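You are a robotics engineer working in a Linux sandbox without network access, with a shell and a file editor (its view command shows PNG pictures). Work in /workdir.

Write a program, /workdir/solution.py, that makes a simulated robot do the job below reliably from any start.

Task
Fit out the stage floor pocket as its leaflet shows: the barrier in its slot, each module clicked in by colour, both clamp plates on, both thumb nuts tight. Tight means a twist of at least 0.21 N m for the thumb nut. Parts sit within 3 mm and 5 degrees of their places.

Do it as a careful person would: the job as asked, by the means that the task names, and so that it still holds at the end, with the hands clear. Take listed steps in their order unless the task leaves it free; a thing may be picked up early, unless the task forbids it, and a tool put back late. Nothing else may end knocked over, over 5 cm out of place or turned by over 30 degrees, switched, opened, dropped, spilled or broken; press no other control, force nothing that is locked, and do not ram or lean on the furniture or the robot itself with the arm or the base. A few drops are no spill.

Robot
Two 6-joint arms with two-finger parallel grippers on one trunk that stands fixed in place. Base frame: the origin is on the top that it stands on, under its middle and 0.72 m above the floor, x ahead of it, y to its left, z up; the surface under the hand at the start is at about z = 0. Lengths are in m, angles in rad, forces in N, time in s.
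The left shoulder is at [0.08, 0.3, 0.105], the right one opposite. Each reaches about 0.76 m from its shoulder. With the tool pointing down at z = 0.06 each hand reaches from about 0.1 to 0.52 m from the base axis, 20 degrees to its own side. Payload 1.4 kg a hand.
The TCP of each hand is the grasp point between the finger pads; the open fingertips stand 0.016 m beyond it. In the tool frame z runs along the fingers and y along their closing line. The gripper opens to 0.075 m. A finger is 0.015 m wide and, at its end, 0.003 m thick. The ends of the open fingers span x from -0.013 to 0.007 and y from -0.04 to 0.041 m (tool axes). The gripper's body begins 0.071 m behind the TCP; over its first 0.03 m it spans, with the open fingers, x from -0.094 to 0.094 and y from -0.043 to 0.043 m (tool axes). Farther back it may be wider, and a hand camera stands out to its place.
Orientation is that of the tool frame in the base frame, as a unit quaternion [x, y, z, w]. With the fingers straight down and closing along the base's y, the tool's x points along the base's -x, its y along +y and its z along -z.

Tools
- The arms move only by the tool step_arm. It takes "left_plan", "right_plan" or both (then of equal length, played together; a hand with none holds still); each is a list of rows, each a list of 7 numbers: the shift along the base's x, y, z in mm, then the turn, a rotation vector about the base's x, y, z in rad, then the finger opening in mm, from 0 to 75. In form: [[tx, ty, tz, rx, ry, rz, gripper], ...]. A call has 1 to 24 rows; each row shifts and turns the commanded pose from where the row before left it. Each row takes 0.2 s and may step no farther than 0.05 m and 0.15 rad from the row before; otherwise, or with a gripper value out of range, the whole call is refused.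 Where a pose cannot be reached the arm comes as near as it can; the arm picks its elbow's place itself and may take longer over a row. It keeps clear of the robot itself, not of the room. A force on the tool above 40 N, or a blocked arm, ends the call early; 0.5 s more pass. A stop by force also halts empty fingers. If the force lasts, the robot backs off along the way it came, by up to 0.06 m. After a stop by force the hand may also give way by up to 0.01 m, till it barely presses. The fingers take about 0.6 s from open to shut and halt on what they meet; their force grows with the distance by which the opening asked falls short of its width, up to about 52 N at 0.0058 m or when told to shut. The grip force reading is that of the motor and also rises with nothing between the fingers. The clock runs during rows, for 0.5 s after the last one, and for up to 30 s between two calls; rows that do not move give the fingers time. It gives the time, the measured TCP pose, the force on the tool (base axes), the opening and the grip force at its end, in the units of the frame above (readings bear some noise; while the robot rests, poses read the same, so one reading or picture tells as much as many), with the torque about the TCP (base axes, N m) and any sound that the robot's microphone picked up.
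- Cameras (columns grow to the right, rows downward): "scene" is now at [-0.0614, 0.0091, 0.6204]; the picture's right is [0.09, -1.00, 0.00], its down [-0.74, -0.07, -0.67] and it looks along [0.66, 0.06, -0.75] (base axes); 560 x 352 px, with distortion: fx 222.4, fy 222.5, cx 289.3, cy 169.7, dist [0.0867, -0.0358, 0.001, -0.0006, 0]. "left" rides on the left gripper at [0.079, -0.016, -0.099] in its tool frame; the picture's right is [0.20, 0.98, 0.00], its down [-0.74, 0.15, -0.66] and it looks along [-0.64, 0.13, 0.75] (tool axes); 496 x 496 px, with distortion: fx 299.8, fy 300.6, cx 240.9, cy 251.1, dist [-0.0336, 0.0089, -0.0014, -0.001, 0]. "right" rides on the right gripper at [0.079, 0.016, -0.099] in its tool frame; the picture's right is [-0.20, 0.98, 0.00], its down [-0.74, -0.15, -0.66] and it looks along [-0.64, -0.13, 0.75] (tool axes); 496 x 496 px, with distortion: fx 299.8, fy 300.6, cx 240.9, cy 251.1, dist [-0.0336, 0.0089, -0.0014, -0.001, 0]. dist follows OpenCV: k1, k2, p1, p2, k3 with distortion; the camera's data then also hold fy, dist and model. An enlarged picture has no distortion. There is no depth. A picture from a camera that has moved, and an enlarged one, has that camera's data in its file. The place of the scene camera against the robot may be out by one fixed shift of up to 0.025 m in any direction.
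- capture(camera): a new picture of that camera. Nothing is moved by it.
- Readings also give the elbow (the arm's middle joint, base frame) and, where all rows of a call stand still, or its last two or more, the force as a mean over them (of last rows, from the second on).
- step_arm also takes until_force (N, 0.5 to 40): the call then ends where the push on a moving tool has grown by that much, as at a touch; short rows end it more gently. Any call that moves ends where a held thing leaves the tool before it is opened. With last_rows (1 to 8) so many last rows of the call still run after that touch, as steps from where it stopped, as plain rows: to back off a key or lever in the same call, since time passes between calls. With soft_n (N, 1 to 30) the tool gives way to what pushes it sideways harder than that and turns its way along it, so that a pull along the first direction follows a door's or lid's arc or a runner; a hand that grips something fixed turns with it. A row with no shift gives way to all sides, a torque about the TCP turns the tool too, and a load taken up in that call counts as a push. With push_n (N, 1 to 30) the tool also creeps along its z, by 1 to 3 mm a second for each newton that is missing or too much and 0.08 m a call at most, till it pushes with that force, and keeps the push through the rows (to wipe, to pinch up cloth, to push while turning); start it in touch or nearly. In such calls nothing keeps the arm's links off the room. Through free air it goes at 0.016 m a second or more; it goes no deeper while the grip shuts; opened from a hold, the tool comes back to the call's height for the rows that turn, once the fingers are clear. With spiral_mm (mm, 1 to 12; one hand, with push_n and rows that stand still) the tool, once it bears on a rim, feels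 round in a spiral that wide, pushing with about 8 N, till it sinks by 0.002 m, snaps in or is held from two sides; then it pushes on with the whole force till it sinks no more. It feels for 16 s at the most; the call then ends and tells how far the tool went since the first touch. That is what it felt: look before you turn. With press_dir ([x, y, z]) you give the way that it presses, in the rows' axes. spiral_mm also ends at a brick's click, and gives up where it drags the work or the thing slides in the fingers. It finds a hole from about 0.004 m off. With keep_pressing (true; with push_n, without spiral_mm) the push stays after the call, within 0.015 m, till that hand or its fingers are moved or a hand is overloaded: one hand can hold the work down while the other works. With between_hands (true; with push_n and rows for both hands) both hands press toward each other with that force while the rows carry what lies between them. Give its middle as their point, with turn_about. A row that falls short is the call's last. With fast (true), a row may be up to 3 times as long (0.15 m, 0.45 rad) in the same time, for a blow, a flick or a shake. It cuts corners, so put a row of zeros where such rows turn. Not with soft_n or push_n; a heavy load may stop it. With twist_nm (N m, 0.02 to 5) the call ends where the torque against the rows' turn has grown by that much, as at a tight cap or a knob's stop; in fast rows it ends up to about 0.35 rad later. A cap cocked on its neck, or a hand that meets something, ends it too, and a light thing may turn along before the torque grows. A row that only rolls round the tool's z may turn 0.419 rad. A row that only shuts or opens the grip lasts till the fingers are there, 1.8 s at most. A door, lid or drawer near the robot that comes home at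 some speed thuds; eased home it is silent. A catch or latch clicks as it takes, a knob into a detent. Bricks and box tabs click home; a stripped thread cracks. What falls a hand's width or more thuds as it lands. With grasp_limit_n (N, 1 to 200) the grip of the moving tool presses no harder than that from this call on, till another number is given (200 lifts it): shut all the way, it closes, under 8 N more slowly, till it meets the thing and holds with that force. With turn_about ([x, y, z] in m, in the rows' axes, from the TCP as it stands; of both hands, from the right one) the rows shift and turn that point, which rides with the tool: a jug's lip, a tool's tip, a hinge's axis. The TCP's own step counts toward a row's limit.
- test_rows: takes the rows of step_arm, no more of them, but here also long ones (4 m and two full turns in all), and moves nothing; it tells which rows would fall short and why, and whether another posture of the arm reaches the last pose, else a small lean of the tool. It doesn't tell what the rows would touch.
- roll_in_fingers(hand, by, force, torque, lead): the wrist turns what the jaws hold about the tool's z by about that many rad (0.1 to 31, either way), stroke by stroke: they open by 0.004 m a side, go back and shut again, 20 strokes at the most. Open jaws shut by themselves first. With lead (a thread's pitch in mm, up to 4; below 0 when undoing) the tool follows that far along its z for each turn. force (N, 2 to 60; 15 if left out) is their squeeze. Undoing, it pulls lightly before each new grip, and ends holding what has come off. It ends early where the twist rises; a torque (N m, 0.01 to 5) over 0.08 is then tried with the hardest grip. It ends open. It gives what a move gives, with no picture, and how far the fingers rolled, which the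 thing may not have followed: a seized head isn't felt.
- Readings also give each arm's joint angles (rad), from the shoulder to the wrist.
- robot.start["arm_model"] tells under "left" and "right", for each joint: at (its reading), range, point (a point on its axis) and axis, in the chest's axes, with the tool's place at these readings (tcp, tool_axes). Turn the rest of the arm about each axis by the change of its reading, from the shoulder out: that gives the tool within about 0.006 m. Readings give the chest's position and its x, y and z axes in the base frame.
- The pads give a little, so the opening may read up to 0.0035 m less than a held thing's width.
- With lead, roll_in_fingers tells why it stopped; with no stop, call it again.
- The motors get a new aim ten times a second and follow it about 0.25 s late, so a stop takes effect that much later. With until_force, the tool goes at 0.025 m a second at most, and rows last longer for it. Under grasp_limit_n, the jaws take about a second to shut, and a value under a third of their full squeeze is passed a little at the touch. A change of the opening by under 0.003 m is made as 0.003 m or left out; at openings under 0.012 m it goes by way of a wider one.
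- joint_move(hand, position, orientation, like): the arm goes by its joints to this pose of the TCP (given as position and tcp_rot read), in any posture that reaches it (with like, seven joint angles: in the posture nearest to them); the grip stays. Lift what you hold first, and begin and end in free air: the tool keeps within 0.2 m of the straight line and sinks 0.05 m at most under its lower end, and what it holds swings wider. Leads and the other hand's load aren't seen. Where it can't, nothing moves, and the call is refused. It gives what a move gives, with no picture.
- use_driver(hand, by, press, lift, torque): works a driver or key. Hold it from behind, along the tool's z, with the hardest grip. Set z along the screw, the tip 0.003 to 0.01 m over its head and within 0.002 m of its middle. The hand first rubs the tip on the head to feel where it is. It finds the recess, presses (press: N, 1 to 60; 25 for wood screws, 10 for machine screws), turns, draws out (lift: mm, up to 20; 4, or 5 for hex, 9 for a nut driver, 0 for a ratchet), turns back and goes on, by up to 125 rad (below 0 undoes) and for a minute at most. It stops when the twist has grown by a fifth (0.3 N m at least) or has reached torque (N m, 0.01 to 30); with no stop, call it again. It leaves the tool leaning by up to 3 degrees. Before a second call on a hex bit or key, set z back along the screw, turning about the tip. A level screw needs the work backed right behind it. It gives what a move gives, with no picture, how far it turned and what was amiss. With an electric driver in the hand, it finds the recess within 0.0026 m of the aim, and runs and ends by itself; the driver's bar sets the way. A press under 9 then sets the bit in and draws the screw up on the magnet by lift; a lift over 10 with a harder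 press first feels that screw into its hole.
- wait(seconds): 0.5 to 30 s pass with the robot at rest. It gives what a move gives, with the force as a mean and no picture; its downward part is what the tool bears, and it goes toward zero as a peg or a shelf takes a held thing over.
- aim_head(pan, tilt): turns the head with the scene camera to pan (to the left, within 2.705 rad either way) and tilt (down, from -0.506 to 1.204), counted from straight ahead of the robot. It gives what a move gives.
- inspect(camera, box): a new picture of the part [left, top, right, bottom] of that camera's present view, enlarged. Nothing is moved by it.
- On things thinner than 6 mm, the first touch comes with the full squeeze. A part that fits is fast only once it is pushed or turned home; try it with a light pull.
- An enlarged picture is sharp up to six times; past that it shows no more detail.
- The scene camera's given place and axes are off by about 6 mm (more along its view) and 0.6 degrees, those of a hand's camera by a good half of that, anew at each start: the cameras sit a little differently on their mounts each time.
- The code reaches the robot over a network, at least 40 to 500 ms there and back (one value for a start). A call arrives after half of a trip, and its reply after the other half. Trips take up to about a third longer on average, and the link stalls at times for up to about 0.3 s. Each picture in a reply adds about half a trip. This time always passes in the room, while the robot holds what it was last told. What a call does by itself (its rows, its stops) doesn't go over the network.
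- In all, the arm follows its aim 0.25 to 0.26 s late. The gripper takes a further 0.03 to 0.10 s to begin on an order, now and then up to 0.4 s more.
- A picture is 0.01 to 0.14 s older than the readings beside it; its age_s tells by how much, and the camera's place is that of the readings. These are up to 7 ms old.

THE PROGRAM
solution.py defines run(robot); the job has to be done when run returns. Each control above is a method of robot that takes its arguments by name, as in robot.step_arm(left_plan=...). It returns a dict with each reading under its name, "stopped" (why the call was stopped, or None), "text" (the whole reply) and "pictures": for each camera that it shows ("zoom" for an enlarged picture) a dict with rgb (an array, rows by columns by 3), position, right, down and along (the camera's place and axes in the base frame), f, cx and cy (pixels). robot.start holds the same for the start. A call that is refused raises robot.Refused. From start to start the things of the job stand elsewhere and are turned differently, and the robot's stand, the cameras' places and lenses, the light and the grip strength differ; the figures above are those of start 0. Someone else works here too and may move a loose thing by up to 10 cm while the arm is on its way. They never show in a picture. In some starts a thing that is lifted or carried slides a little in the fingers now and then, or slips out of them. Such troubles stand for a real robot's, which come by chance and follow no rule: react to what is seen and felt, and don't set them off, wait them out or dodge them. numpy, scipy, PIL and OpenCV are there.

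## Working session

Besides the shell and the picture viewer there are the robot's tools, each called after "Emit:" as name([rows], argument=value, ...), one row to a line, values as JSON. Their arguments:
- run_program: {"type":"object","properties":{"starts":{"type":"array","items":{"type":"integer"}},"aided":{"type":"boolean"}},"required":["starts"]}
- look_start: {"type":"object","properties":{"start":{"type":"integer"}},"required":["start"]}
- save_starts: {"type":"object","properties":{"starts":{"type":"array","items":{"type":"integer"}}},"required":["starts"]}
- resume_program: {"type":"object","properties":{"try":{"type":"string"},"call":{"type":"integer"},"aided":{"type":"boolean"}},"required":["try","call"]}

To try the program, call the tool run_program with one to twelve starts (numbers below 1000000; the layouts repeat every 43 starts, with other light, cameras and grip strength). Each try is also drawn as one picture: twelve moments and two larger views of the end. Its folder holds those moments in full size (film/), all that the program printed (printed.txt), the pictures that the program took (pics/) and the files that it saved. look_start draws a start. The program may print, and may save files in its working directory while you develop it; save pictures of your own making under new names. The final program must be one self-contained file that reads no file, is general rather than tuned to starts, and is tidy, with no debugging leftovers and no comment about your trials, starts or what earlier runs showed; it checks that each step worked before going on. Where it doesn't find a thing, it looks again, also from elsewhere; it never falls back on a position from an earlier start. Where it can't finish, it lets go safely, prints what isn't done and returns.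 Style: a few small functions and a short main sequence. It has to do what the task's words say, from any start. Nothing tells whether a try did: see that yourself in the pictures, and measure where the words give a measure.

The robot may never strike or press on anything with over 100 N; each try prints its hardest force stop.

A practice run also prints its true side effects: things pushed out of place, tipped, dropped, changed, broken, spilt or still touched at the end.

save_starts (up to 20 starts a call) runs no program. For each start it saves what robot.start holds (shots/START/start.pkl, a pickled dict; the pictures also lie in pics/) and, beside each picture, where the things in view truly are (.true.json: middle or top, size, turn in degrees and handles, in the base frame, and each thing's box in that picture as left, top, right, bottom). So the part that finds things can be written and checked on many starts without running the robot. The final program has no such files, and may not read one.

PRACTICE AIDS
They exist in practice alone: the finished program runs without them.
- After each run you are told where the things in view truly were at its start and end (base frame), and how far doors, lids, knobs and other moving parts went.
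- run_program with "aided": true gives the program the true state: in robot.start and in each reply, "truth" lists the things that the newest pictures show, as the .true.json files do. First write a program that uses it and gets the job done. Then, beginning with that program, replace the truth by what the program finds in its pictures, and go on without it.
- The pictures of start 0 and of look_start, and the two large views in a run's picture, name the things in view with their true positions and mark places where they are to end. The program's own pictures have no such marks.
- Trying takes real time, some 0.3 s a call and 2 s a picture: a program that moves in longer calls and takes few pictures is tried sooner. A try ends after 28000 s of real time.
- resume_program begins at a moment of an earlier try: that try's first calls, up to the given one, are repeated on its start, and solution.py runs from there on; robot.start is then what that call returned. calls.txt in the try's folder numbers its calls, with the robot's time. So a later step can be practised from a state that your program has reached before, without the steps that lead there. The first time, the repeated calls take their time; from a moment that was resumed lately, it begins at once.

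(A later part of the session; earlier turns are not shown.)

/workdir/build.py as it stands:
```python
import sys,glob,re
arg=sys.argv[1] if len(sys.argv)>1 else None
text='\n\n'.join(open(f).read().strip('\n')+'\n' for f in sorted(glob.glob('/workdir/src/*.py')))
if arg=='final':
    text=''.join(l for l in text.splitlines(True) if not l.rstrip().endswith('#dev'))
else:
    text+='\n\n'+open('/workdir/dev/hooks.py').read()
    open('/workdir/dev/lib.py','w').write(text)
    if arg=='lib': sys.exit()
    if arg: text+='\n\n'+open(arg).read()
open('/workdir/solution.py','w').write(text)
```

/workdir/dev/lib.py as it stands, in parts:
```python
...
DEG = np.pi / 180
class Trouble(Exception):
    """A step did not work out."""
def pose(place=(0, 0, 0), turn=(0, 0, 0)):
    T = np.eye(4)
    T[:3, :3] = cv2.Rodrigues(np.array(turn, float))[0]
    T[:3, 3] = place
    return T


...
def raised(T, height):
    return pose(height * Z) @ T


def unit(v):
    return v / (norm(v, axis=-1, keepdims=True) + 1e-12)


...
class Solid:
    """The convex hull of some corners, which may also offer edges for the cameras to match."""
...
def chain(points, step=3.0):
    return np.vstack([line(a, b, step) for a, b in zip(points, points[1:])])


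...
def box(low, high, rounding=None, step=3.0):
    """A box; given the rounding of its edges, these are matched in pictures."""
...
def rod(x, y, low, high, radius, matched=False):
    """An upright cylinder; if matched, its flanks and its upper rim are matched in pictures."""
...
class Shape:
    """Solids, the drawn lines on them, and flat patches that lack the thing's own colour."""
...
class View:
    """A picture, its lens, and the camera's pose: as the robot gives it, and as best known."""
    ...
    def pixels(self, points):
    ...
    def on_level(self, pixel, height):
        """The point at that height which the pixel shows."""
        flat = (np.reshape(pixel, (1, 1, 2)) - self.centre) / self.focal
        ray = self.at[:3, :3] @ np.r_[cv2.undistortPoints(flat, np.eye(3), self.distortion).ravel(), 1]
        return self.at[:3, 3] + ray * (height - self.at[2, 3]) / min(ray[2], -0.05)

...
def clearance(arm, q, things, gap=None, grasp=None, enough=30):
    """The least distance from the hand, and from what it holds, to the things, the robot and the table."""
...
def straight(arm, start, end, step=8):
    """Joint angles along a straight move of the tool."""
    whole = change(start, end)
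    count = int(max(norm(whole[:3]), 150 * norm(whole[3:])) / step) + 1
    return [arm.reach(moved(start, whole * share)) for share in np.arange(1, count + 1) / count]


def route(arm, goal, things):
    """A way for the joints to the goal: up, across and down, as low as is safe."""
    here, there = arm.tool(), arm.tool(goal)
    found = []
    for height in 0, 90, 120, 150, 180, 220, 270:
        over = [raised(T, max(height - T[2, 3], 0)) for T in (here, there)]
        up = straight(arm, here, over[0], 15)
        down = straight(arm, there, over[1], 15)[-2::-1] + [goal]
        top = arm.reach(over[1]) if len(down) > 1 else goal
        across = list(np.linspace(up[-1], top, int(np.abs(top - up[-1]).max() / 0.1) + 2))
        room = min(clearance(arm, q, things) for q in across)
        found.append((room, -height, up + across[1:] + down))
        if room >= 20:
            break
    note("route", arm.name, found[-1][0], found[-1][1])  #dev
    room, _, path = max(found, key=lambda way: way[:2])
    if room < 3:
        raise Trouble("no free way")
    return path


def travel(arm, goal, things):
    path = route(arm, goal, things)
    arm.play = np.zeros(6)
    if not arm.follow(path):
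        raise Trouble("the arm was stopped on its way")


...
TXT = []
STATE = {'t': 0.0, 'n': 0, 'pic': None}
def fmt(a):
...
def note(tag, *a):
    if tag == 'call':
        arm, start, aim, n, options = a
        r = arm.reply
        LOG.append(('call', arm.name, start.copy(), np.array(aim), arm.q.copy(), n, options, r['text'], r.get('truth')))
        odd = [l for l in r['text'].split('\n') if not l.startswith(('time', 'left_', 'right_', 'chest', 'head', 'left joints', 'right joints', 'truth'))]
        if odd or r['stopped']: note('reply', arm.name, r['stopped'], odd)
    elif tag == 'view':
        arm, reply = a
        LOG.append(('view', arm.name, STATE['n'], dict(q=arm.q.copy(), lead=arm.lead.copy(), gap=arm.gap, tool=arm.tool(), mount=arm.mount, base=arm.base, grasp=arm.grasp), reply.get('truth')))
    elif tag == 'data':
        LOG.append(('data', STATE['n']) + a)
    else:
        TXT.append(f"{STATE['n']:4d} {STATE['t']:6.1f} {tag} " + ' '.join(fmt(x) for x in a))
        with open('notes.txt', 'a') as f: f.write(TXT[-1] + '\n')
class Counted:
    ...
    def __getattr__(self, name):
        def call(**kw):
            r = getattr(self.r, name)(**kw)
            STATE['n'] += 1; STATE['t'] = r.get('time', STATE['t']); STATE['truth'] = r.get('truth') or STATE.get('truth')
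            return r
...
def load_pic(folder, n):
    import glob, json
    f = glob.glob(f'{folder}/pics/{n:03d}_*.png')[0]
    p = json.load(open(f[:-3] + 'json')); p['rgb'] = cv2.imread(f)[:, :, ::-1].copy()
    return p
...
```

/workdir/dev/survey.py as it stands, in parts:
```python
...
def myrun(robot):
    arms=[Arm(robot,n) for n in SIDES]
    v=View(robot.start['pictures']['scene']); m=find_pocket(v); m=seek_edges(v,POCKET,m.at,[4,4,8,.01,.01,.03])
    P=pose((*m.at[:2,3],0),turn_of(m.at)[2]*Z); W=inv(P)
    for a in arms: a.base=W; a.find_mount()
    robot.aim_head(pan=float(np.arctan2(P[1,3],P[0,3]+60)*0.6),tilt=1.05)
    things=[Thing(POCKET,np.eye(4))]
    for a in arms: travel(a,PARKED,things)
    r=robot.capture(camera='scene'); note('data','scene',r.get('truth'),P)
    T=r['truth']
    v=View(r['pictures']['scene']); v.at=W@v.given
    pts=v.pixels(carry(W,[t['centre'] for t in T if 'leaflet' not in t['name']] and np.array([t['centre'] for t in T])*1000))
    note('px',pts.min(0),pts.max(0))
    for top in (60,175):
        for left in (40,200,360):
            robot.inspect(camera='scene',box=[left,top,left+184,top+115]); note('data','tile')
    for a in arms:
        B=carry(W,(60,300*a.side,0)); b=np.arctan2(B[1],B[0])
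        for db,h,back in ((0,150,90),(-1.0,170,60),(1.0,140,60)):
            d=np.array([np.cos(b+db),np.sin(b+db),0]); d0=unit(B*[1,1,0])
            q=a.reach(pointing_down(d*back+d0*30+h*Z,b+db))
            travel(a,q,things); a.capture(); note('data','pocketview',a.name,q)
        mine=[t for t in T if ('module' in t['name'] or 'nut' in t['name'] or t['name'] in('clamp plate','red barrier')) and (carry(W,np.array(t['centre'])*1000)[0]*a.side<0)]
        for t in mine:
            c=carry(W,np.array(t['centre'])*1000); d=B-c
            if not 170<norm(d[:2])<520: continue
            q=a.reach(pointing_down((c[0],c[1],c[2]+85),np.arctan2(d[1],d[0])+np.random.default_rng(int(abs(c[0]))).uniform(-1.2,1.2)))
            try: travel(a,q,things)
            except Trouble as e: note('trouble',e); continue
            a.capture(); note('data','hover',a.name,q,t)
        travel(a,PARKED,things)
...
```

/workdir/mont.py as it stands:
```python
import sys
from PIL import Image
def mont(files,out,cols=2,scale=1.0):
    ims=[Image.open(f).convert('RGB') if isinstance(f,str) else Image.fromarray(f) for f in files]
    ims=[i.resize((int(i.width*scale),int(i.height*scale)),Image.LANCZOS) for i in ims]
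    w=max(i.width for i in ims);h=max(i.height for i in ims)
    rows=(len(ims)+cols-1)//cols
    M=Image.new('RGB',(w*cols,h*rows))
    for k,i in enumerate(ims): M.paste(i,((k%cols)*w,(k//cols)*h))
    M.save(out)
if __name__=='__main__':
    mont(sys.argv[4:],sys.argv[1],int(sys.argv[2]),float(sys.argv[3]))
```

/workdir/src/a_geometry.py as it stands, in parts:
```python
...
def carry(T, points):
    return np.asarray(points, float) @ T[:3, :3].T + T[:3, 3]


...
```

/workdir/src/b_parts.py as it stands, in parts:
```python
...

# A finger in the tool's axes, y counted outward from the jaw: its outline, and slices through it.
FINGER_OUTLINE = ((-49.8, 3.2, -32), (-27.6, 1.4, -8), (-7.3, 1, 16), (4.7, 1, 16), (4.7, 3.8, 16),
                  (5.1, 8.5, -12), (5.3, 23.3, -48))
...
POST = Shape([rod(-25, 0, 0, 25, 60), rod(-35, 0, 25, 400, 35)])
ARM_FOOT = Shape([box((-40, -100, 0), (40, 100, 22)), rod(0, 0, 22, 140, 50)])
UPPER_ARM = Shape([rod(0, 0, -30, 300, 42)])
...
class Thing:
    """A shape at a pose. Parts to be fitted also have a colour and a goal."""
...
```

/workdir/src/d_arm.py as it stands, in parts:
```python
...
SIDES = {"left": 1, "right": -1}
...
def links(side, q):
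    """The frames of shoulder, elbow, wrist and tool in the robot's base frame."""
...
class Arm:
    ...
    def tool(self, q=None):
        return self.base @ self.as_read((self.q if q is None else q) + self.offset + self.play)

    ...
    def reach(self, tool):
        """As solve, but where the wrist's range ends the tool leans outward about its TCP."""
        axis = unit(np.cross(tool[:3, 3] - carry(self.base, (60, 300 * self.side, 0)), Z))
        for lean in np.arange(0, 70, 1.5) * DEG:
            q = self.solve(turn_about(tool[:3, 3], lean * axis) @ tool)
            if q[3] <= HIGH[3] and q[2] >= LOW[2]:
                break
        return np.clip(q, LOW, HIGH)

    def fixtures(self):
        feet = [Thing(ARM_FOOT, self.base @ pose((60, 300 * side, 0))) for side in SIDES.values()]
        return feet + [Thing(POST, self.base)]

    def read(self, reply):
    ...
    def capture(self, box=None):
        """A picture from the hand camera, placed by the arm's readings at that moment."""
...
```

View /workdir/pics/m.png

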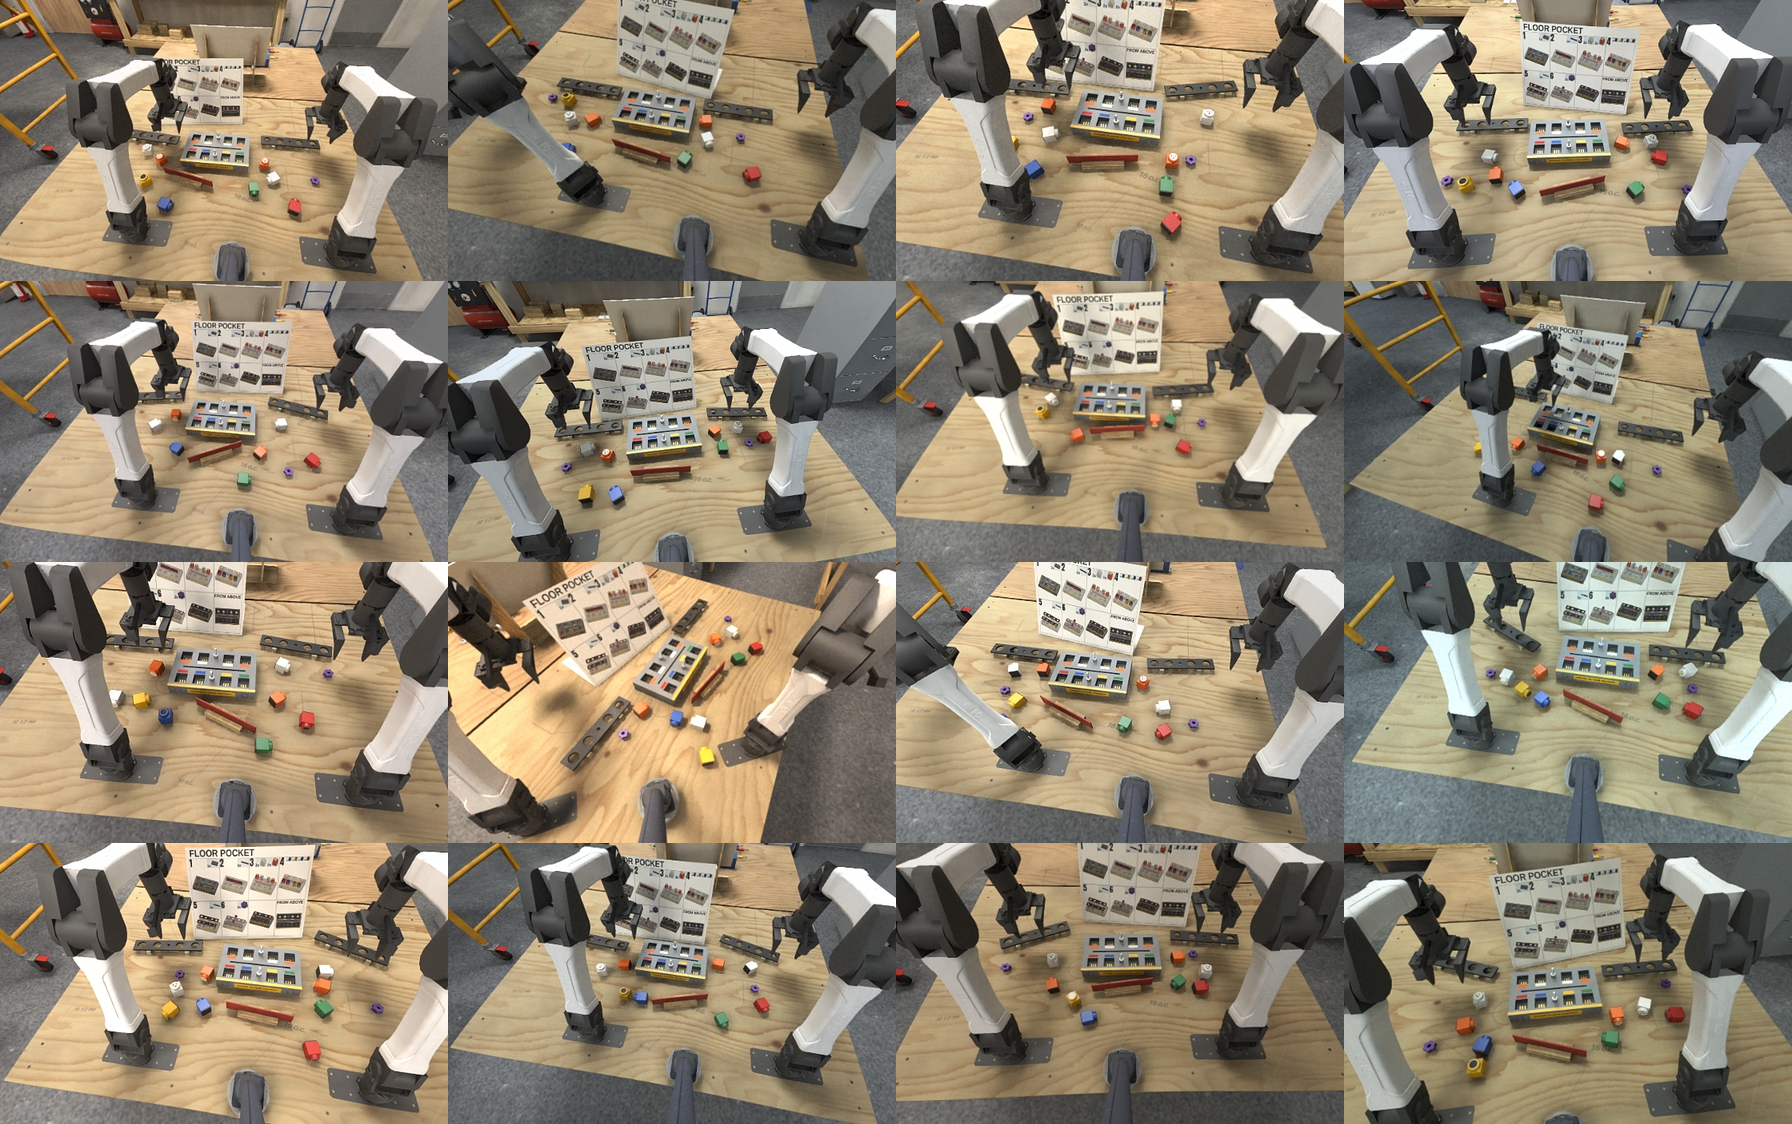

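```bash
cd /workdir && sed -i 's/^PARKED = .*/PARKED = np.array([-1.7, 0, 1.7, 1.42, np.pi \/ 2, 0])/' src/d_arm.py && python3 - <<'E'
p='/workdir/dev/survey.py'; s=open(p).read()
s=s.replace("robot.aim_head(pan=float(np.arctan2(P[1,3],P[0,3]+60)*0.6),tilt=1.05)","c=carry(P,(0,-40,0)); robot.aim_head(pan=float(np.arctan2(c[1],c[0]+60)),tilt=float(np.arctan2(620,norm(c[:2]+(60,0)))))")
a=s.index("    pts=v.pixels"); b=s.index("    for a in arms:\n        B=")
s=s[:a]+'''    pts=v.pixels(np.array([(-480,200,0),(480,200,0),(-480,-100,0),(480,-100,0),(-250,-330,0),(250,-330,0),(0,330,0)],float))
    lo=pts.min(0).clip(0,v.size); hi=pts.max(0).clip(0,v.size); w=np.round(v.focal[0]*.75/8)*np.array([8,5])
    n=np.ceil((hi-lo-8)/(w-8)).astype(int); note('px',lo,hi,w,n)
    for top in np.linspace(lo[1],hi[1]-w[1],n[1]):
        for left in np.linspace(lo[0],hi[0]-w[0],n[0]):
            robot.inspect(camera='scene',box=[int(left),int(top),int(left)+int(w[0]),int(top)+int(w[1])]); note('data','tile')
'''+s[b:]
open(p,'w').write(s)
E
python3 build.py dev/survey.py
```

```text
(no output)
```

Emit:
run_program(starts=[1,9], aided=true)

```text
start 1: the program ran to its end; ended at 116 s after 56 calls; force stops 0; side effects: none; picture: runs/007_start1/film.png
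truly, at the start (base frame, m): red barrier middle [0.213, 0.204, 0.027], turned -98.0 degrees; clamp plate middle [0.455, 0.49, 0.02], turned -90.0 degrees; clamp plate middle [0.455, -0.09, 0.02], turned -90.0 degrees; red audio module middle [0.206, -0.145, 0.017], turned 115.0 degrees; blue audio module middle [0.173, 0.44, 0.017], turned -72.0 degrees; yellow audio module middle [0.372, 0.534, 0.023], turned -95.0 degrees; green audio module middle [0.218, 0.061, 0.017], turned -25.0 degrees; orange power module middle [0.307, 0.41, 0.017], turned -40.0 degrees; white power module middle [0.302, 0.001, 0.017], turned -151.0 degrees; white power module middle [0.292, 0.482, 0.023], turned -54.0 degrees; orange power module middle [0.379, 0.019, 0.017], turned 104.0 degrees; thumb nut middle [0.377, 0.605, 0.009], turned 83.0 degrees; thumb nut middle [0.341, -0.109, 0.009], turned 46.0 degrees; batten rest middle [0.455, -0.09, 0.008], turned -90.0 degrees; batten rest middle [0.455, 0.49, 0.008], turned -90.0 degrees; slotted block middle [0.213, 0.204, 0.01], turned -98.0 degrees
truly, at the end (base frame, m): red barrier middle [0.213, 0.204, 0.027], turned -98.0 degrees; clamp plate middle [0.455, 0.49, 0.02], turned -90.0 degrees; clamp plate middle [0.455, -0.09, 0.02], turned -90.0 degrees; red audio module middle [0.206, -0.145, 0.017], turned 115.0 degrees; blue audio module middle [0.173, 0.44, 0.017], turned -72.0 degrees; yellow audio module middle [0.372, 0.534, 0.023], turned -95.0 degrees; green audio module middle [0.218, 0.061, 0.017], turned -25.0 degrees; orange power module middle [0.307, 0.41, 0.017], turned -40.0 degrees; white power module middle [0.302, 0.001, 0.017], turned -151.0 degrees; white power module middle [0.292, 0.482, 0.023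], turned -54.0 degrees; orange power module middle [0.379, 0.019, 0.017], turned 104.0 degrees; thumb nut middle [0.377, 0.605, 0.009], turned 83.0 degrees; thumb nut middle [0.341, -0.109, 0.009], turned 46.0 degrees; slotted block middle [0.213, 0.204, 0.01], turned -98.0 degrees
cpu 2

start 9: the program ran to its end; ended at 28 s after 17 calls; force stops 0; side effects: fp leaflet is still touched; picture: runs/007_start9/film.png
truly, at the start (base frame, m): red barrier middle [0.306, -0.257, 0.027], turned -56.0 degrees; clamp plate middle [0.243, 0.126, 0.02], turned -47.0 degrees; clamp plate middle [0.684, -0.319, 0.02], turned -48.0 degrees; red audio module middle [0.41, -0.496, 0.017], turned -84.0 degrees; blue audio module middle [0.205, -0.108, 0.017], turned 144.0 degrees; yellow audio module middle [0.069, -0.154, 0.017], turned -6.0 degrees; green audio module middle [0.382, -0.407, 0.017], turned -84.0 degrees; orange power module middle [0.274, -0.011, 0.017], turned -62.0 degrees; white power module middle [0.524, -0.448, 0.017], turned -155.0 degrees; white power module middle [0.172, -0.169, 0.017], turned 53.0 degrees; orange power module middle [0.505, -0.366, 0.017], turned 178.0 degrees; thumb nut middle [0.209, 0.059, 0.009], turned -25.0 degrees; thumb nut middle [0.619, -0.472, 0.009], turned 112.0 degrees; batten rest middle [0.243, 0.126, 0.008], turned -47.0 degrees; slotted block middle [0.306, -0.257, 0.01], turned -56.0 degrees; floor pocket leaflet middle [0.62, 0.008, 0.133], turned -55.0 degrees
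truly, at the end (base frame, m): red barrier middle [0.306, -0.257, 0.027], turned -56.0 degrees; clamp plate middle [0.243, 0.126, 0.02], turned -47.0 degrees; clamp plate middle [0.61, -0.409, 0.014], turned -68.0 degrees; red audio module middle [0.41, -0.496, 0.017], turned -84.0 degrees; blue audio module middle [0.205, -0.108, 0.017], turned 144.0 degrees; yellow audio module middle [0.069, -0.154, 0.017], turned -6.0 degrees; green audio module middle [0.382, -0.407, 0.017], turned -84.0 degrees; orange power module middle [0.274, -0.011, 0.017], turned -62.0 degrees; white power module middle [0.524, -0.448, 0.017], turned -155.0 degrees; white power module middle [0.172, -0.169, 0.017], turned 53.0 degrees; orange power module middle [0.505, -0.366, 0.017], turned 178.0 degrees; thumb nut middle [0.209, 0.059, 0.009], turned -25.0 degrees; thumb nut middle [0.597, -0.484, 0.009], turned 109.0 degrees; floor pocket middle [0.41, -0.156, 0.043], turned -45.0 degrees; floor pocket leaflet middle [0.52, -0.265, 0.2], turned -80.0 degrees; slotted block middle [0.306, -0.257, 0.01], turned -56.0 degrees
Traceback (most recent call last):
  File "solution.py", line 643, in run
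    try: f(Counted(robot))
         ~^^^^^^^^^^^^^^^^
  File "solution.py", line 689, in myrun
    travel(a,q,things); a.capture(); note('data','pocketview',a.name,q)
    ~~~~~~^^^^^^^^^^^^
  File "solution.py", line 601, in travel
    raise Trouble("the arm was stopped on its way")
<run_path>.Trouble: the arm was stopped on its way

cpu 2
```

View /workdir/runs/007_start9/film.png

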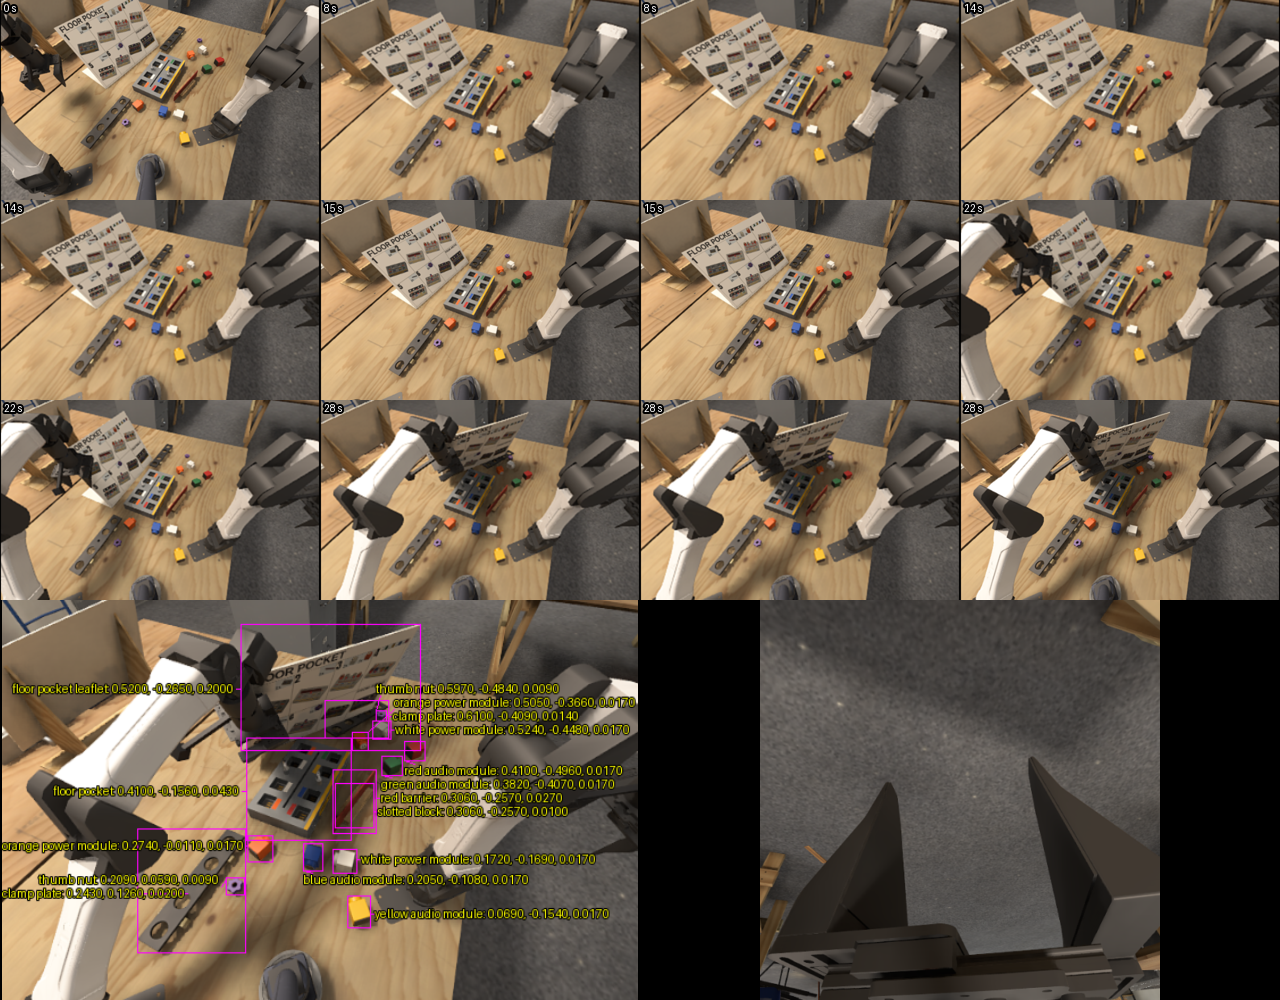

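```bash
cd /workdir; cat runs/007_start9/notes.txt; head -20 runs/007_start1/notes.txt; ls runs/007_start1/pics | head -30 | tr '\n' ' '
```

```text
   1    0.0 mount left 1.0 [ 1.1   1.01 -5.87 -0.01 -0.    0.  ]
   2    0.0 mount right 0.96478873 [-2.06 -4.01  4.59 -0.    0.   -0.  ]
   3    3.1 route left 30 0
   4    8.2 route right 30 0
   7   14.7 px [76.38 69.7 ] [389.84 352.  ] [192. 120.] [2 3]
  13   14.7 route left 30 0
  16   25.1 route left 30 0
  17   28.2 reply left None ['left hand out of reach, approached as far as the arm can: row 10 (row 10: joint 4 at its end (1 is at the shoulder); short by 0.01 m and 0.105 rad)']
   1    0.0 mount left 1.0 [-0.6  -0.64 -0.71 -0.    0.   -0.  ]
   2    0.0 mount right 0.9983701 [-0.87 -0.14  2.87 -0.01 -0.    0.  ]
   3    2.9 route left 30 0
   4    8.2 route right 30 0
   6   13.0 px [161.58  79.31] [493.47 313.92] [192. 120.] [2 3]
  12   13.0 route left 30 0
  14   19.5 route left 30 0
  16   23.1 route left 30 0
  18   28.7 route left 30 0
  20   34.1 route left 30 0
  23   42.5 route left 30 0
  25   46.5 route left 30 0
  27   50.5 route left 30 0
  29   55.8 route left 30 0
  31   59.3 route left 30 0
  33   62.5 route left 30 0
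  35   68.9 route right 30 0
  38   78.6 route right 30 0
  40   82.2 route right 30 0
  42   87.8 route right 30 0
000_left.json 000_left.png 000_right.json 000_right.png 000_scene.json 000_scene.png 001_left.json 001_left.png 002_right.json 002_right.png 007_scene.json 007_scene.png 008_zoom.json 008_zoom.png 009_zoom.json 009_zoom.png 010_zoom.json 010_zoom.png 011_zoom.json 011_zoom.png 012_zoom.json 012_zoom.png 013_zoom.json 013_zoom.png 016_left.json 016_left.png 018_left.json 018_left.png 021_left.json 021_left.png 
```

```bash
cd /workdir && python3 mont.py pics/m.png 2 1 runs/007_start9/pics/00{8,9}_zoom.png runs/007_start9/pics/01{0,1,2,3}_zoom.png && cat runs/007_start9/pics/008_zoom.json; echo; cat runs/007_start9/pics/009_zoom.json; echo; cat runs/007_start9/pics/007_scene.json; grep -ho '{"name": "floor pocket leaflet[^}]*}' shots/*/pics/000_scene.true.json | head
```

```text
{"name": "floor pocket leaflet", "centre": [0.601, 0.193, 0.133], "size": [0.42, 0.193, 0.265], "yaw": -90.0, "tilt": 0, "foot_top_z": [0.0, 0.265], "box": [208, 15, 336, 128]}
{"name": "floor pocket leaflet", "centre": [0.629, 0.287, 0.133], "size": [0.42, 0.193, 0.265], "yaw": -98.0, "tilt": 0, "foot_top_z": [0.0, 0.265], "box": [249, 17, 387, 148]}
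{"name": "floor pocket leaflet", "centre": [0.628, -0.105, 0.133], "size": [0.42, 0.193, 0.265], "yaw": -95.0, "tilt": 0, "foot_top_z": [0.0, 0.265], "box": [274, 25, 426, 141]}
{"name": "floor pocket leaflet", "centre": [0.659, 0.052, 0.133], "size": [0.42, 0.193, 0.265], "yaw": -86.0, "tilt": 0, "foot_top_z": [0.0, 0.265], "box": [239, 49, 366, 142]}
{"name": "floor pocket leaflet", "centre": [0.655, 0.119, 0.133], "size": [0.42, 0.193, 0.265], "yaw": -83.0, "tilt": 0, "foot_top_z": [0.0, 0.265], "box": [196, 12, 334, 118]}
{"name": "floor pocket leaflet", "centre": [0.679, 0.241, 0.133], "size": [0.42, 0.193, 0.265], "yaw": -92.0, "tilt": 0, "foot_top_z": [0.0, 0.265], "box": [236, 51, 356, 154]}
{"name": "floor pocket leaflet", "centre": [0.677, 0.233, 0.133], "size": [0.42, 0.193, 0.265], "yaw": -90.0, "tilt": 0, "foot_top_z": [0.0, 0.265], "box": [157, -16, 310, 93]}
{"name": "floor pocket leaflet", "centre": [0.62, 0.008, 0.133], "size": [0.42, 0.193, 0.265], "yaw": -55.0, "tilt": 0, "foot_top_z": [0.0, 0.265], "box": [92, -16, 278, 157]}Traceback (most recent call last):
  File "/workdir/mont.py", line 12, in <module>
    mont(sys.argv[4:],sys.argv[1],int(sys.argv[2]),float(sys.argv[3]))
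    ~~~~^^^^^^^^^^^^^^^^^^^^^^^^^^^^^^^^^^^^^^^^^^^^^^^^^^^^^^^^^^^^^^
  File "/workdir/mont.py", line 4, in mont
    ims=[Image.open(f).convert('RGB') if isinstance(f,str) else Image.fromarray(f) for f in files]
         ~~~~~~~~~~^^^
    fp = builtins.open(filename, "rb")
FileNotFoundError: [Errno 2] No such file or directory: 'runs/007_start9/pics/008_zoom.png'
cat: runs/007_start9/pics/009_zoom.json: No such file or directory
cat: runs/007_start9/pics/007_scene.json: No such file or directory
```

View /workdir/pics/m.png

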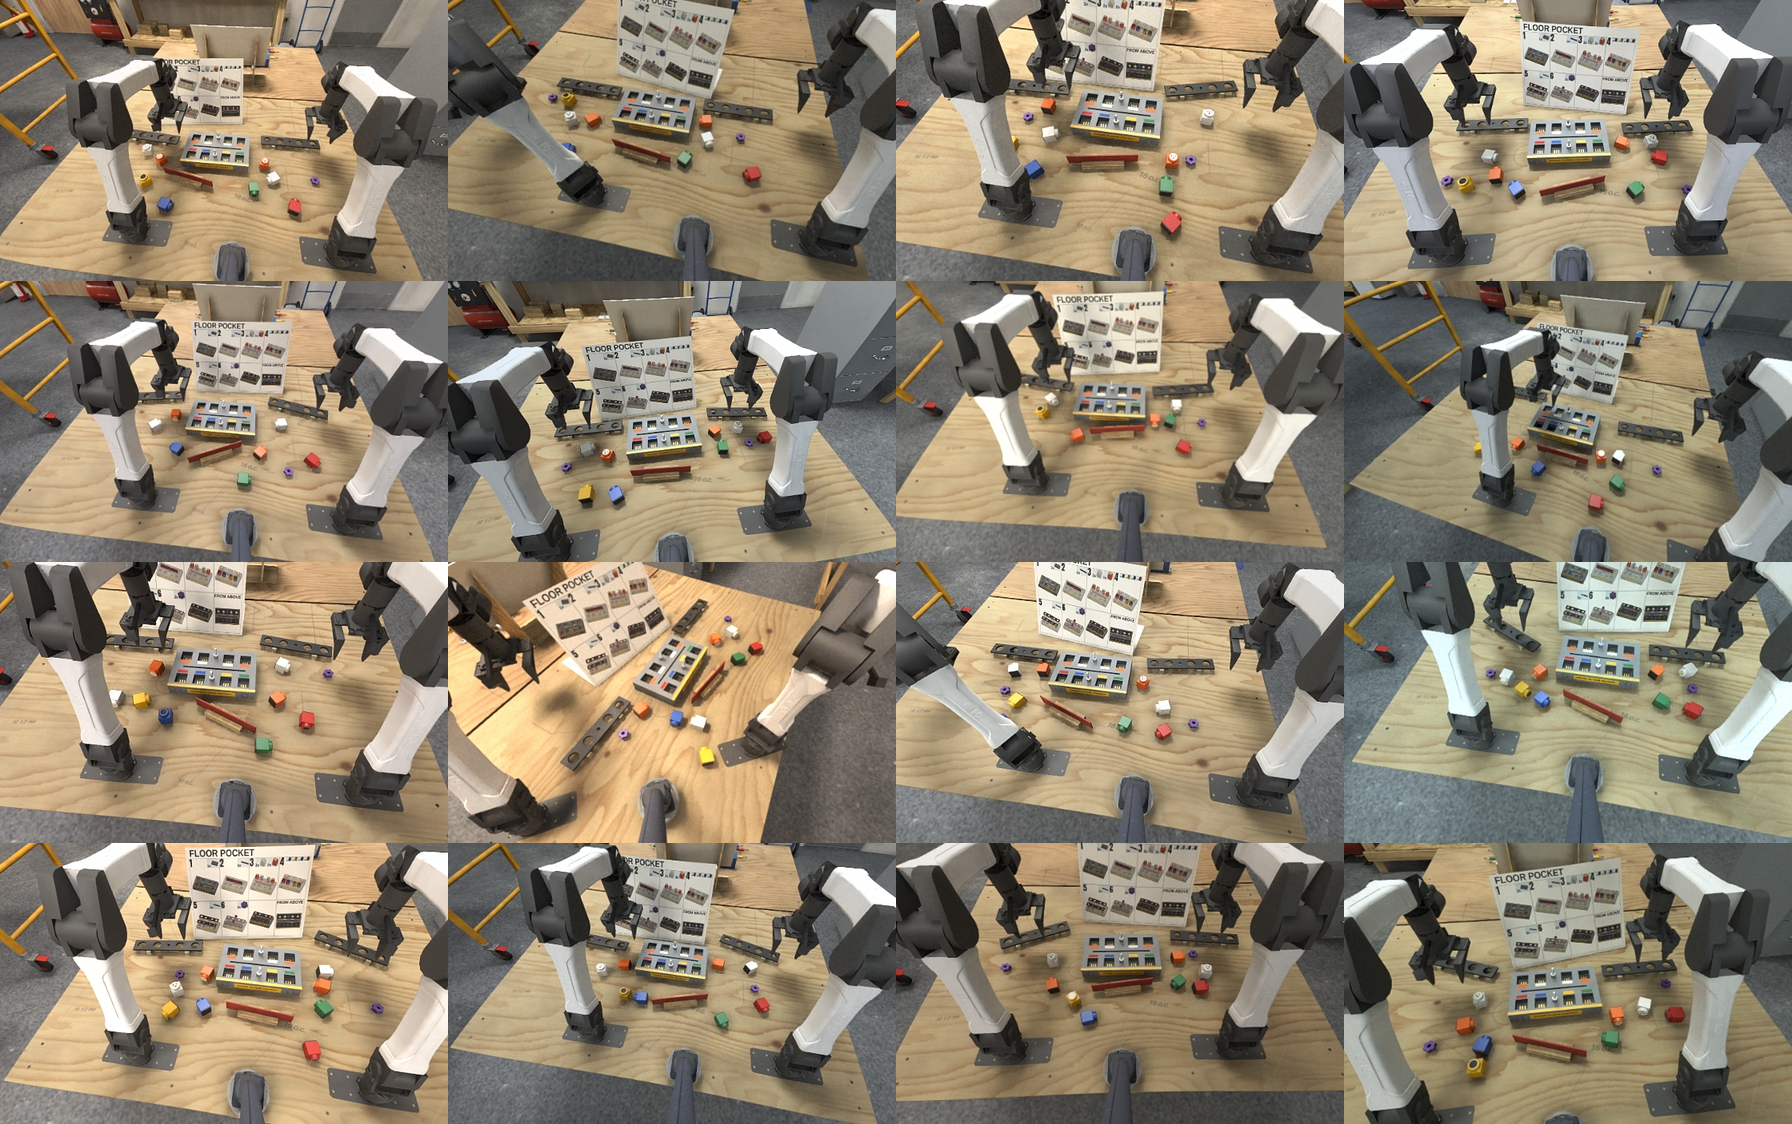

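```bash
cd /workdir && ls runs/007_start9/pics/*.png | tr '\n' ' '; head -20 runs/007_start9/calls.txt | cut -c1-150; python3 mont.py pics/m.png 2 1 runs/007_start9/pics/*_zoom.png; cat $(ls runs/007_start9/pics/*_zoom.json | head -2)
```

```text
runs/007_start9/pics/000_left.png runs/007_start9/pics/000_right.png runs/007_start9/pics/000_scene.png runs/007_start9/pics/001_left.png runs/007_start9/pics/002_right.png runs/007_start9/pics/009_scene.png runs/007_start9/pics/010_zoom.png runs/007_start9/pics/011_zoom.png runs/007_start9/pics/012_zoom.png runs/007_start9/pics/013_zoom.png runs/007_start9/pics/014_zoom.png runs/007_start9/pics/015_zoom.png runs/007_start9/pics/019_left.png 1 1.3 s capture
2 1.7 s capture
3 3.1 s aim_head
4 8.2 s step_arm
5 13.8 s step_arm
6 14.7 s step_arm
7 14.8 s capture
8 15.1 s inspect
9 15.4 s inspect
10 15.6 s inspect
11 15.9 s inspect
12 16.2 s inspect
13 16.4 s inspect
14 22.0 s step_arm
15 25.1 s step_arm
16 25.4 s capture
17 28.2 s step_arm
{"position": [-0.0729, -0.0348, 0.6138], "right": [-0.3712, -0.9285, 0.0], "down": [-0.734, 0.2934, -0.6125], "along": [0.5687, -0.2274, -0.7905], "f": 757.5, "cx": 612.3, "cy": 293.3, "age_s": 0.045}{"position": [-0.0729, -0.0348, 0.6138], "right": [-0.3712, -0.9285, 0.0], "down": [-0.734, 0.2934, -0.6125], "along": [0.5687, -0.2274, -0.7905], "f": 756.5, "cx": 269.2, "cy": 293.1, "age_s": 0.045}
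```

View /workdir/pics/m.png

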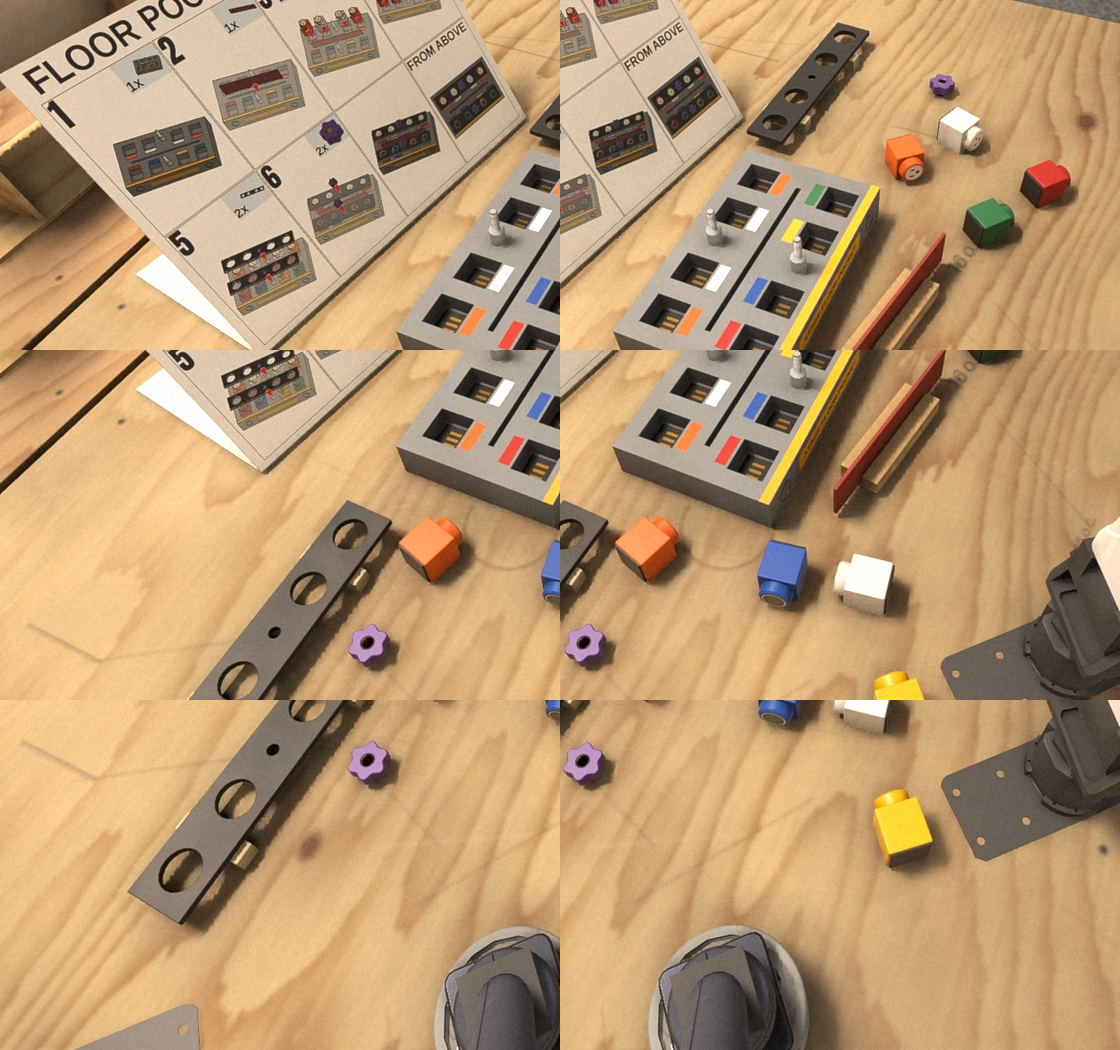

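```bash
cd /workdir && python3 - <<'E'
p='/workdir/dev/hooks.py'; s=open(p).read()
s=s.replace("STATE['n'] += 1;","STATE['n'] += 1; STATE['pic'] += name in ('capture', 'inspect');").replace("'pic': None","'pic': 0")
s=s.replace("LOG.append(('view', arm.name, STATE['n'],","LOG.append(('view', arm.name, STATE['pic'],").replace("LOG.append(('data', STATE['n']) + a)","LOG.append(('data', STATE['pic']) + a)")
s=s.replace('''f"{STATE['n']:4d} {STATE['t']:6.1f} {tag} "''','''f"{STATE['n']:d} p{STATE['pic']:d} {STATE['t']:.0f}s {tag} "''')
s=s.replace("""f = glob.glob(f'{folder}/pics/{n:03d}_*.png')[0]""","""f = sorted((g for g in glob.glob(f'{folder}/pics/*.png') if '/000_' not in g), key=lambda g: int(g.split('/')[-1].split('_')[0]))[n - 1]""")
open(p,'w').write(s)
E
python3 build.py lib; python3 - <<'E'
import sys;sys.path[:0]=['/workdir/dev']
from lib import *
F='/workdir/runs/007_start9'
v1=View(load_pic(F,4)); v3=View(load_pic(F,6))
a=v3.on_level((263,121),0); b=v1.on_level((525,121),0); c=v1.on_level((136,274),0); t=v1.on_level((0,75),265)
e=unit(b-a); n=np.cross(Z,e)
print(a,b,norm(b-a),(c-a)@e,(c-a)@n,(t-a)@e,(t-a)@n)
E
```

```text
[422.48 129.67   0.  ] [ 660.88 -211.18    0.  ] 415.9480213134787 -3.022887992689483 191.02822315536022 -1.5882192097654295 145.5037083017394
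```

```bash
cd /workdir
python3 - <<'E'
p='/workdir/src/b_parts.py'; s=open(p).read()
s=s.replace('''
# A finger in''','''SHEET = np.array([(-210, 0, 0), (210, 0, 0), (210, 140, 265), (-210, 140, 265), (-210, 0, 0)])
LEAFLET = Shape([Solid(np.vstack([SHEET, (-210, 193, 0), (210, 193, 0)]))], [chain(SHEET, 8)])

# A finger in''')
s=s.replace("box((-40, -100, 0), (40, 100, 22)), rod(0, 0, 22, 140, 50)","box((-38, -100, 0), (38, 100, 4)), rod(0, 0, 0, 140, 52)")
open(p,'w').write(s)
p='/workdir/src/e_cell.py'; s=open(p).read()
a=s.index('def route('); b=s.index('def travel(')
s=s[:a]+'''def way_out(arm, q, height, radius):
    """Joint angles from q on: straight up to that height, then in to that distance from the arm's foot."""
    start = arm.tool(q)
    over = raised(start, max(height - start[2, 3], 0))
    out = (over[:3, 3] - arm.foot()) * (1, 1, 0)
    inside = pose(-unit(out) * max(norm(out) - radius, 0)) @ over
    return [q] + [q for a, b in ((start, over), (over, inside)) if norm(a - b) > 1 for q in straight(arm, a, b, 20)]


def route(arm, start, goal, things):
    """A way for the joints to the goal: up, across and down, as low and as direct as is safe."""
    tight = min(clearance(arm, q, things) for q in (start, goal))
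    found = []
    for radius, height in itertools.product((900, 330, 230), (0, 90, 120, 150, 190, 250)):
        out, back = way_out(arm, start, height, radius), way_out(arm, goal, height, radius)
        across = list(np.linspace(out[-1], back[-1], int(np.abs(back[-1] - out[-1]).max() / 0.08) + 2))
        room = 20
        for q in across:
            room = room if room < 0 else min(room, clearance(arm, q, things, enough=20))
        if room >= 3 and all(clearance(arm, q, things, enough=8) > min(tight - 2, 5) for q in out + back):
            found.append((room, -len(found), out[1:-1] + across + back[-2::-1]))
            if room >= 20:
                break
    if not found:
        raise Trouble("there is no free way")
    note("route", arm.name, max(found)[0], radius, height)  #dev
    return max(found)[2]


'''+s[b:]
s=s.replace("path = route(arm, goal, things)","path = route(arm, arm.q, goal, things)")
open(p,'w').write(s)
p='/workdir/src/d_arm.py'; s=open(p).read()
s=s.replace("carry(self.base, (60, 300 * self.side, 0)), Z))","self.foot(), Z))")
s=s.replace('''    def fixtures(self):''','''    def foot(self):
        return carry(self.base, (60, 300 * self.side, 0))

    def fixtures(self):''')
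open(p,'w').write(s)
p='/workdir/dev/survey.py'; s=open(p).read()
s=s.replace("    T=r['truth']\n","""    T=r['truth']
    L=[t for t in T+robot.start['truth'] if 'leaflet' in t['name']]
    things.append(Thing(LEAFLET,W@pose((L[0]['centre'][0]*1000,L[0]['centre'][1]*1000,0),L[0]['yaw']*DEG*Z)@pose((0,-96,0)) if L else pose((0,125,0))))
""")
s=s.replace("            travel(a,q,things); a.capture(); note('data','pocketview',a.name,q)","""            try: travel(a,q,things)
            except Trouble as e: note('trouble',e); continue
            a.capture(); note('data','pocketview',a.name,q)""")
open(p,'w').write(s)
E
python3 build.py dev/survey.py; grep -c reply runs/007_start1/notes.txt; grep reply runs/007_start1/notes.txt; python3 - <<'E'
import sys;sys.path[:0]=['/workdir/dev']
from lib import *
L=pickle.load(open('/workdir/runs/007_start1/log.pkl','rb'))
last=None
for e in L:
    if e[0]=='call': last=e
    if e[0]=='data' and e[2] in('hover','pocketview'):
        print(e[3], 'miss',(last[4]-e[4])/DEG,'lead',(last[3]-last[4])/DEG, (links(SIDES[e[3]],last[4])[-1]-links(SIDES[e[3]],e[4])[-1])[:3,3])
E
```

```text
0
left miss [ 0.21 -0.47  0.57 -0.53 -0.02 -1.48] lead [ 0.21 -0.63  0.48 -0.47  0.97  0.43] [-0.22  0.34 -0.81]
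left miss [ 0.03  0.2   0.41 -0.14 -0.09 -0.48] lead [-0.45  0.9  -1.46  1.14  1.01 -0.57] [-0.32 -0.15 -2.68]
left miss [ 0.24  0.56 -0.43  0.38 -0.02  0.54] lead [ 0.18  0.54  1.48 -1.38 -0.91  0.51] [ 0.12 -1.55 -0.71]
left miss [ 0.08 -0.45  0.39 -0.44 -0.28 -0.16] lead [ 0.34 -0.65  0.66 -0.56 -0.64 -0.89] [-0.48 -0.9  -0.63]
left miss [ 0.14  0.51 -1.52  1.25  0.91  0.62] lead [-0.56  0.59  0.47 -0.25 -1.51  0.43] [-0.59  1.1   2.29]
left miss [ 0.56  0.12 -0.05 -0.02  0.19  0.18] lead [-0.98 -1.22  1.1  -0.98 -1.1  -1.23] [ 1.22 -0.59 -0.22]
left miss [ 0.13  0.14 -0.39  0.49 -0.11  0.42] lead [ 0.29  0.96 -0.66  0.51 -0.84 -1.47] [ 0.1  -1.59  0.78]
left miss [ 0.03 -0.    0.27 -0.29  0.11  0.18] lead [ 0.39 -1.1   0.78 -0.71  0.84  0.87] [ 0.02  0.12 -1.24]
left miss [-0.18  0.4  -0.21  0.43  0.18 -0.31] lead [-0.24  0.7  -0.84  0.57  0.77 -0.74] [-1.69  0.81 -0.8 ]
left miss [ 0.02  0.41 -0.99  0.71  0.09  0.03] lead [-0.44  0.69 -0.06  0.29  0.66 -1.08] [0.08 0.2  1.17]
right miss [ 0.41  0.41 -1.71 -1.16 -0.89  1.89] lead [ 0.01  0.69  0.66  0.16 -0.03 -0.84] [-1.34 11.85  5.8 ]
right miss [-0.08  1.25  0.14 -0.61 -0.16  0.17] lead [ 0.5  -0.15 -1.19 -0.39 -0.79  0.88] [  2.04   2.8  -10.9 ]
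right miss [ 0.08  1.1   0.05  0.57  0.05 -0.22] lead [-0.5  -2.17  1.   -1.57  0.9  -0.83] [ -1.34  -1.08 -10.9 ]
right miss [ 0.23  1.32 -2.93 -1.43  0.73  0.56] lead [-0.65 -2.42  3.98  2.43 -1.68  0.49] [13.    7.9   2.68]
right miss [ 1.11 -1.41 -0.22  3.76 -0.2   1.95] lead [-0.69  0.31  1.27 -4.76 -0.75 -0.9 ] [-13.91  -8.09   8.29]
right miss [ 0.99 -0.72 -0.52 -0.43  0.97  1.62] lead [-0.57  1.82 -0.53  1.43 -0.02 -0.57] [-3.18  5.62  6.19]
right miss [ 0.81 -0.27  2.09 -1.26  0.4   1.3 ] lead [-1.23 -0.83 -1.04  0.26 -1.35 -2.35] [-5.89  0.78 -6.72]
right miss [ 0.24  0.5  -2.   -2.88  0.69  0.45] lead [-0.66  0.6   0.95  3.88 -1.64  0.6 ] [13.93 12.41  4.59]
right miss [ 0.63 -0.12  1.53  1.17  0.52  0.55] lead [-1.05 -0.98 -0.48 -2.17 -1.47 -1.6 ] [-11.    -4.5   -3.71]
```

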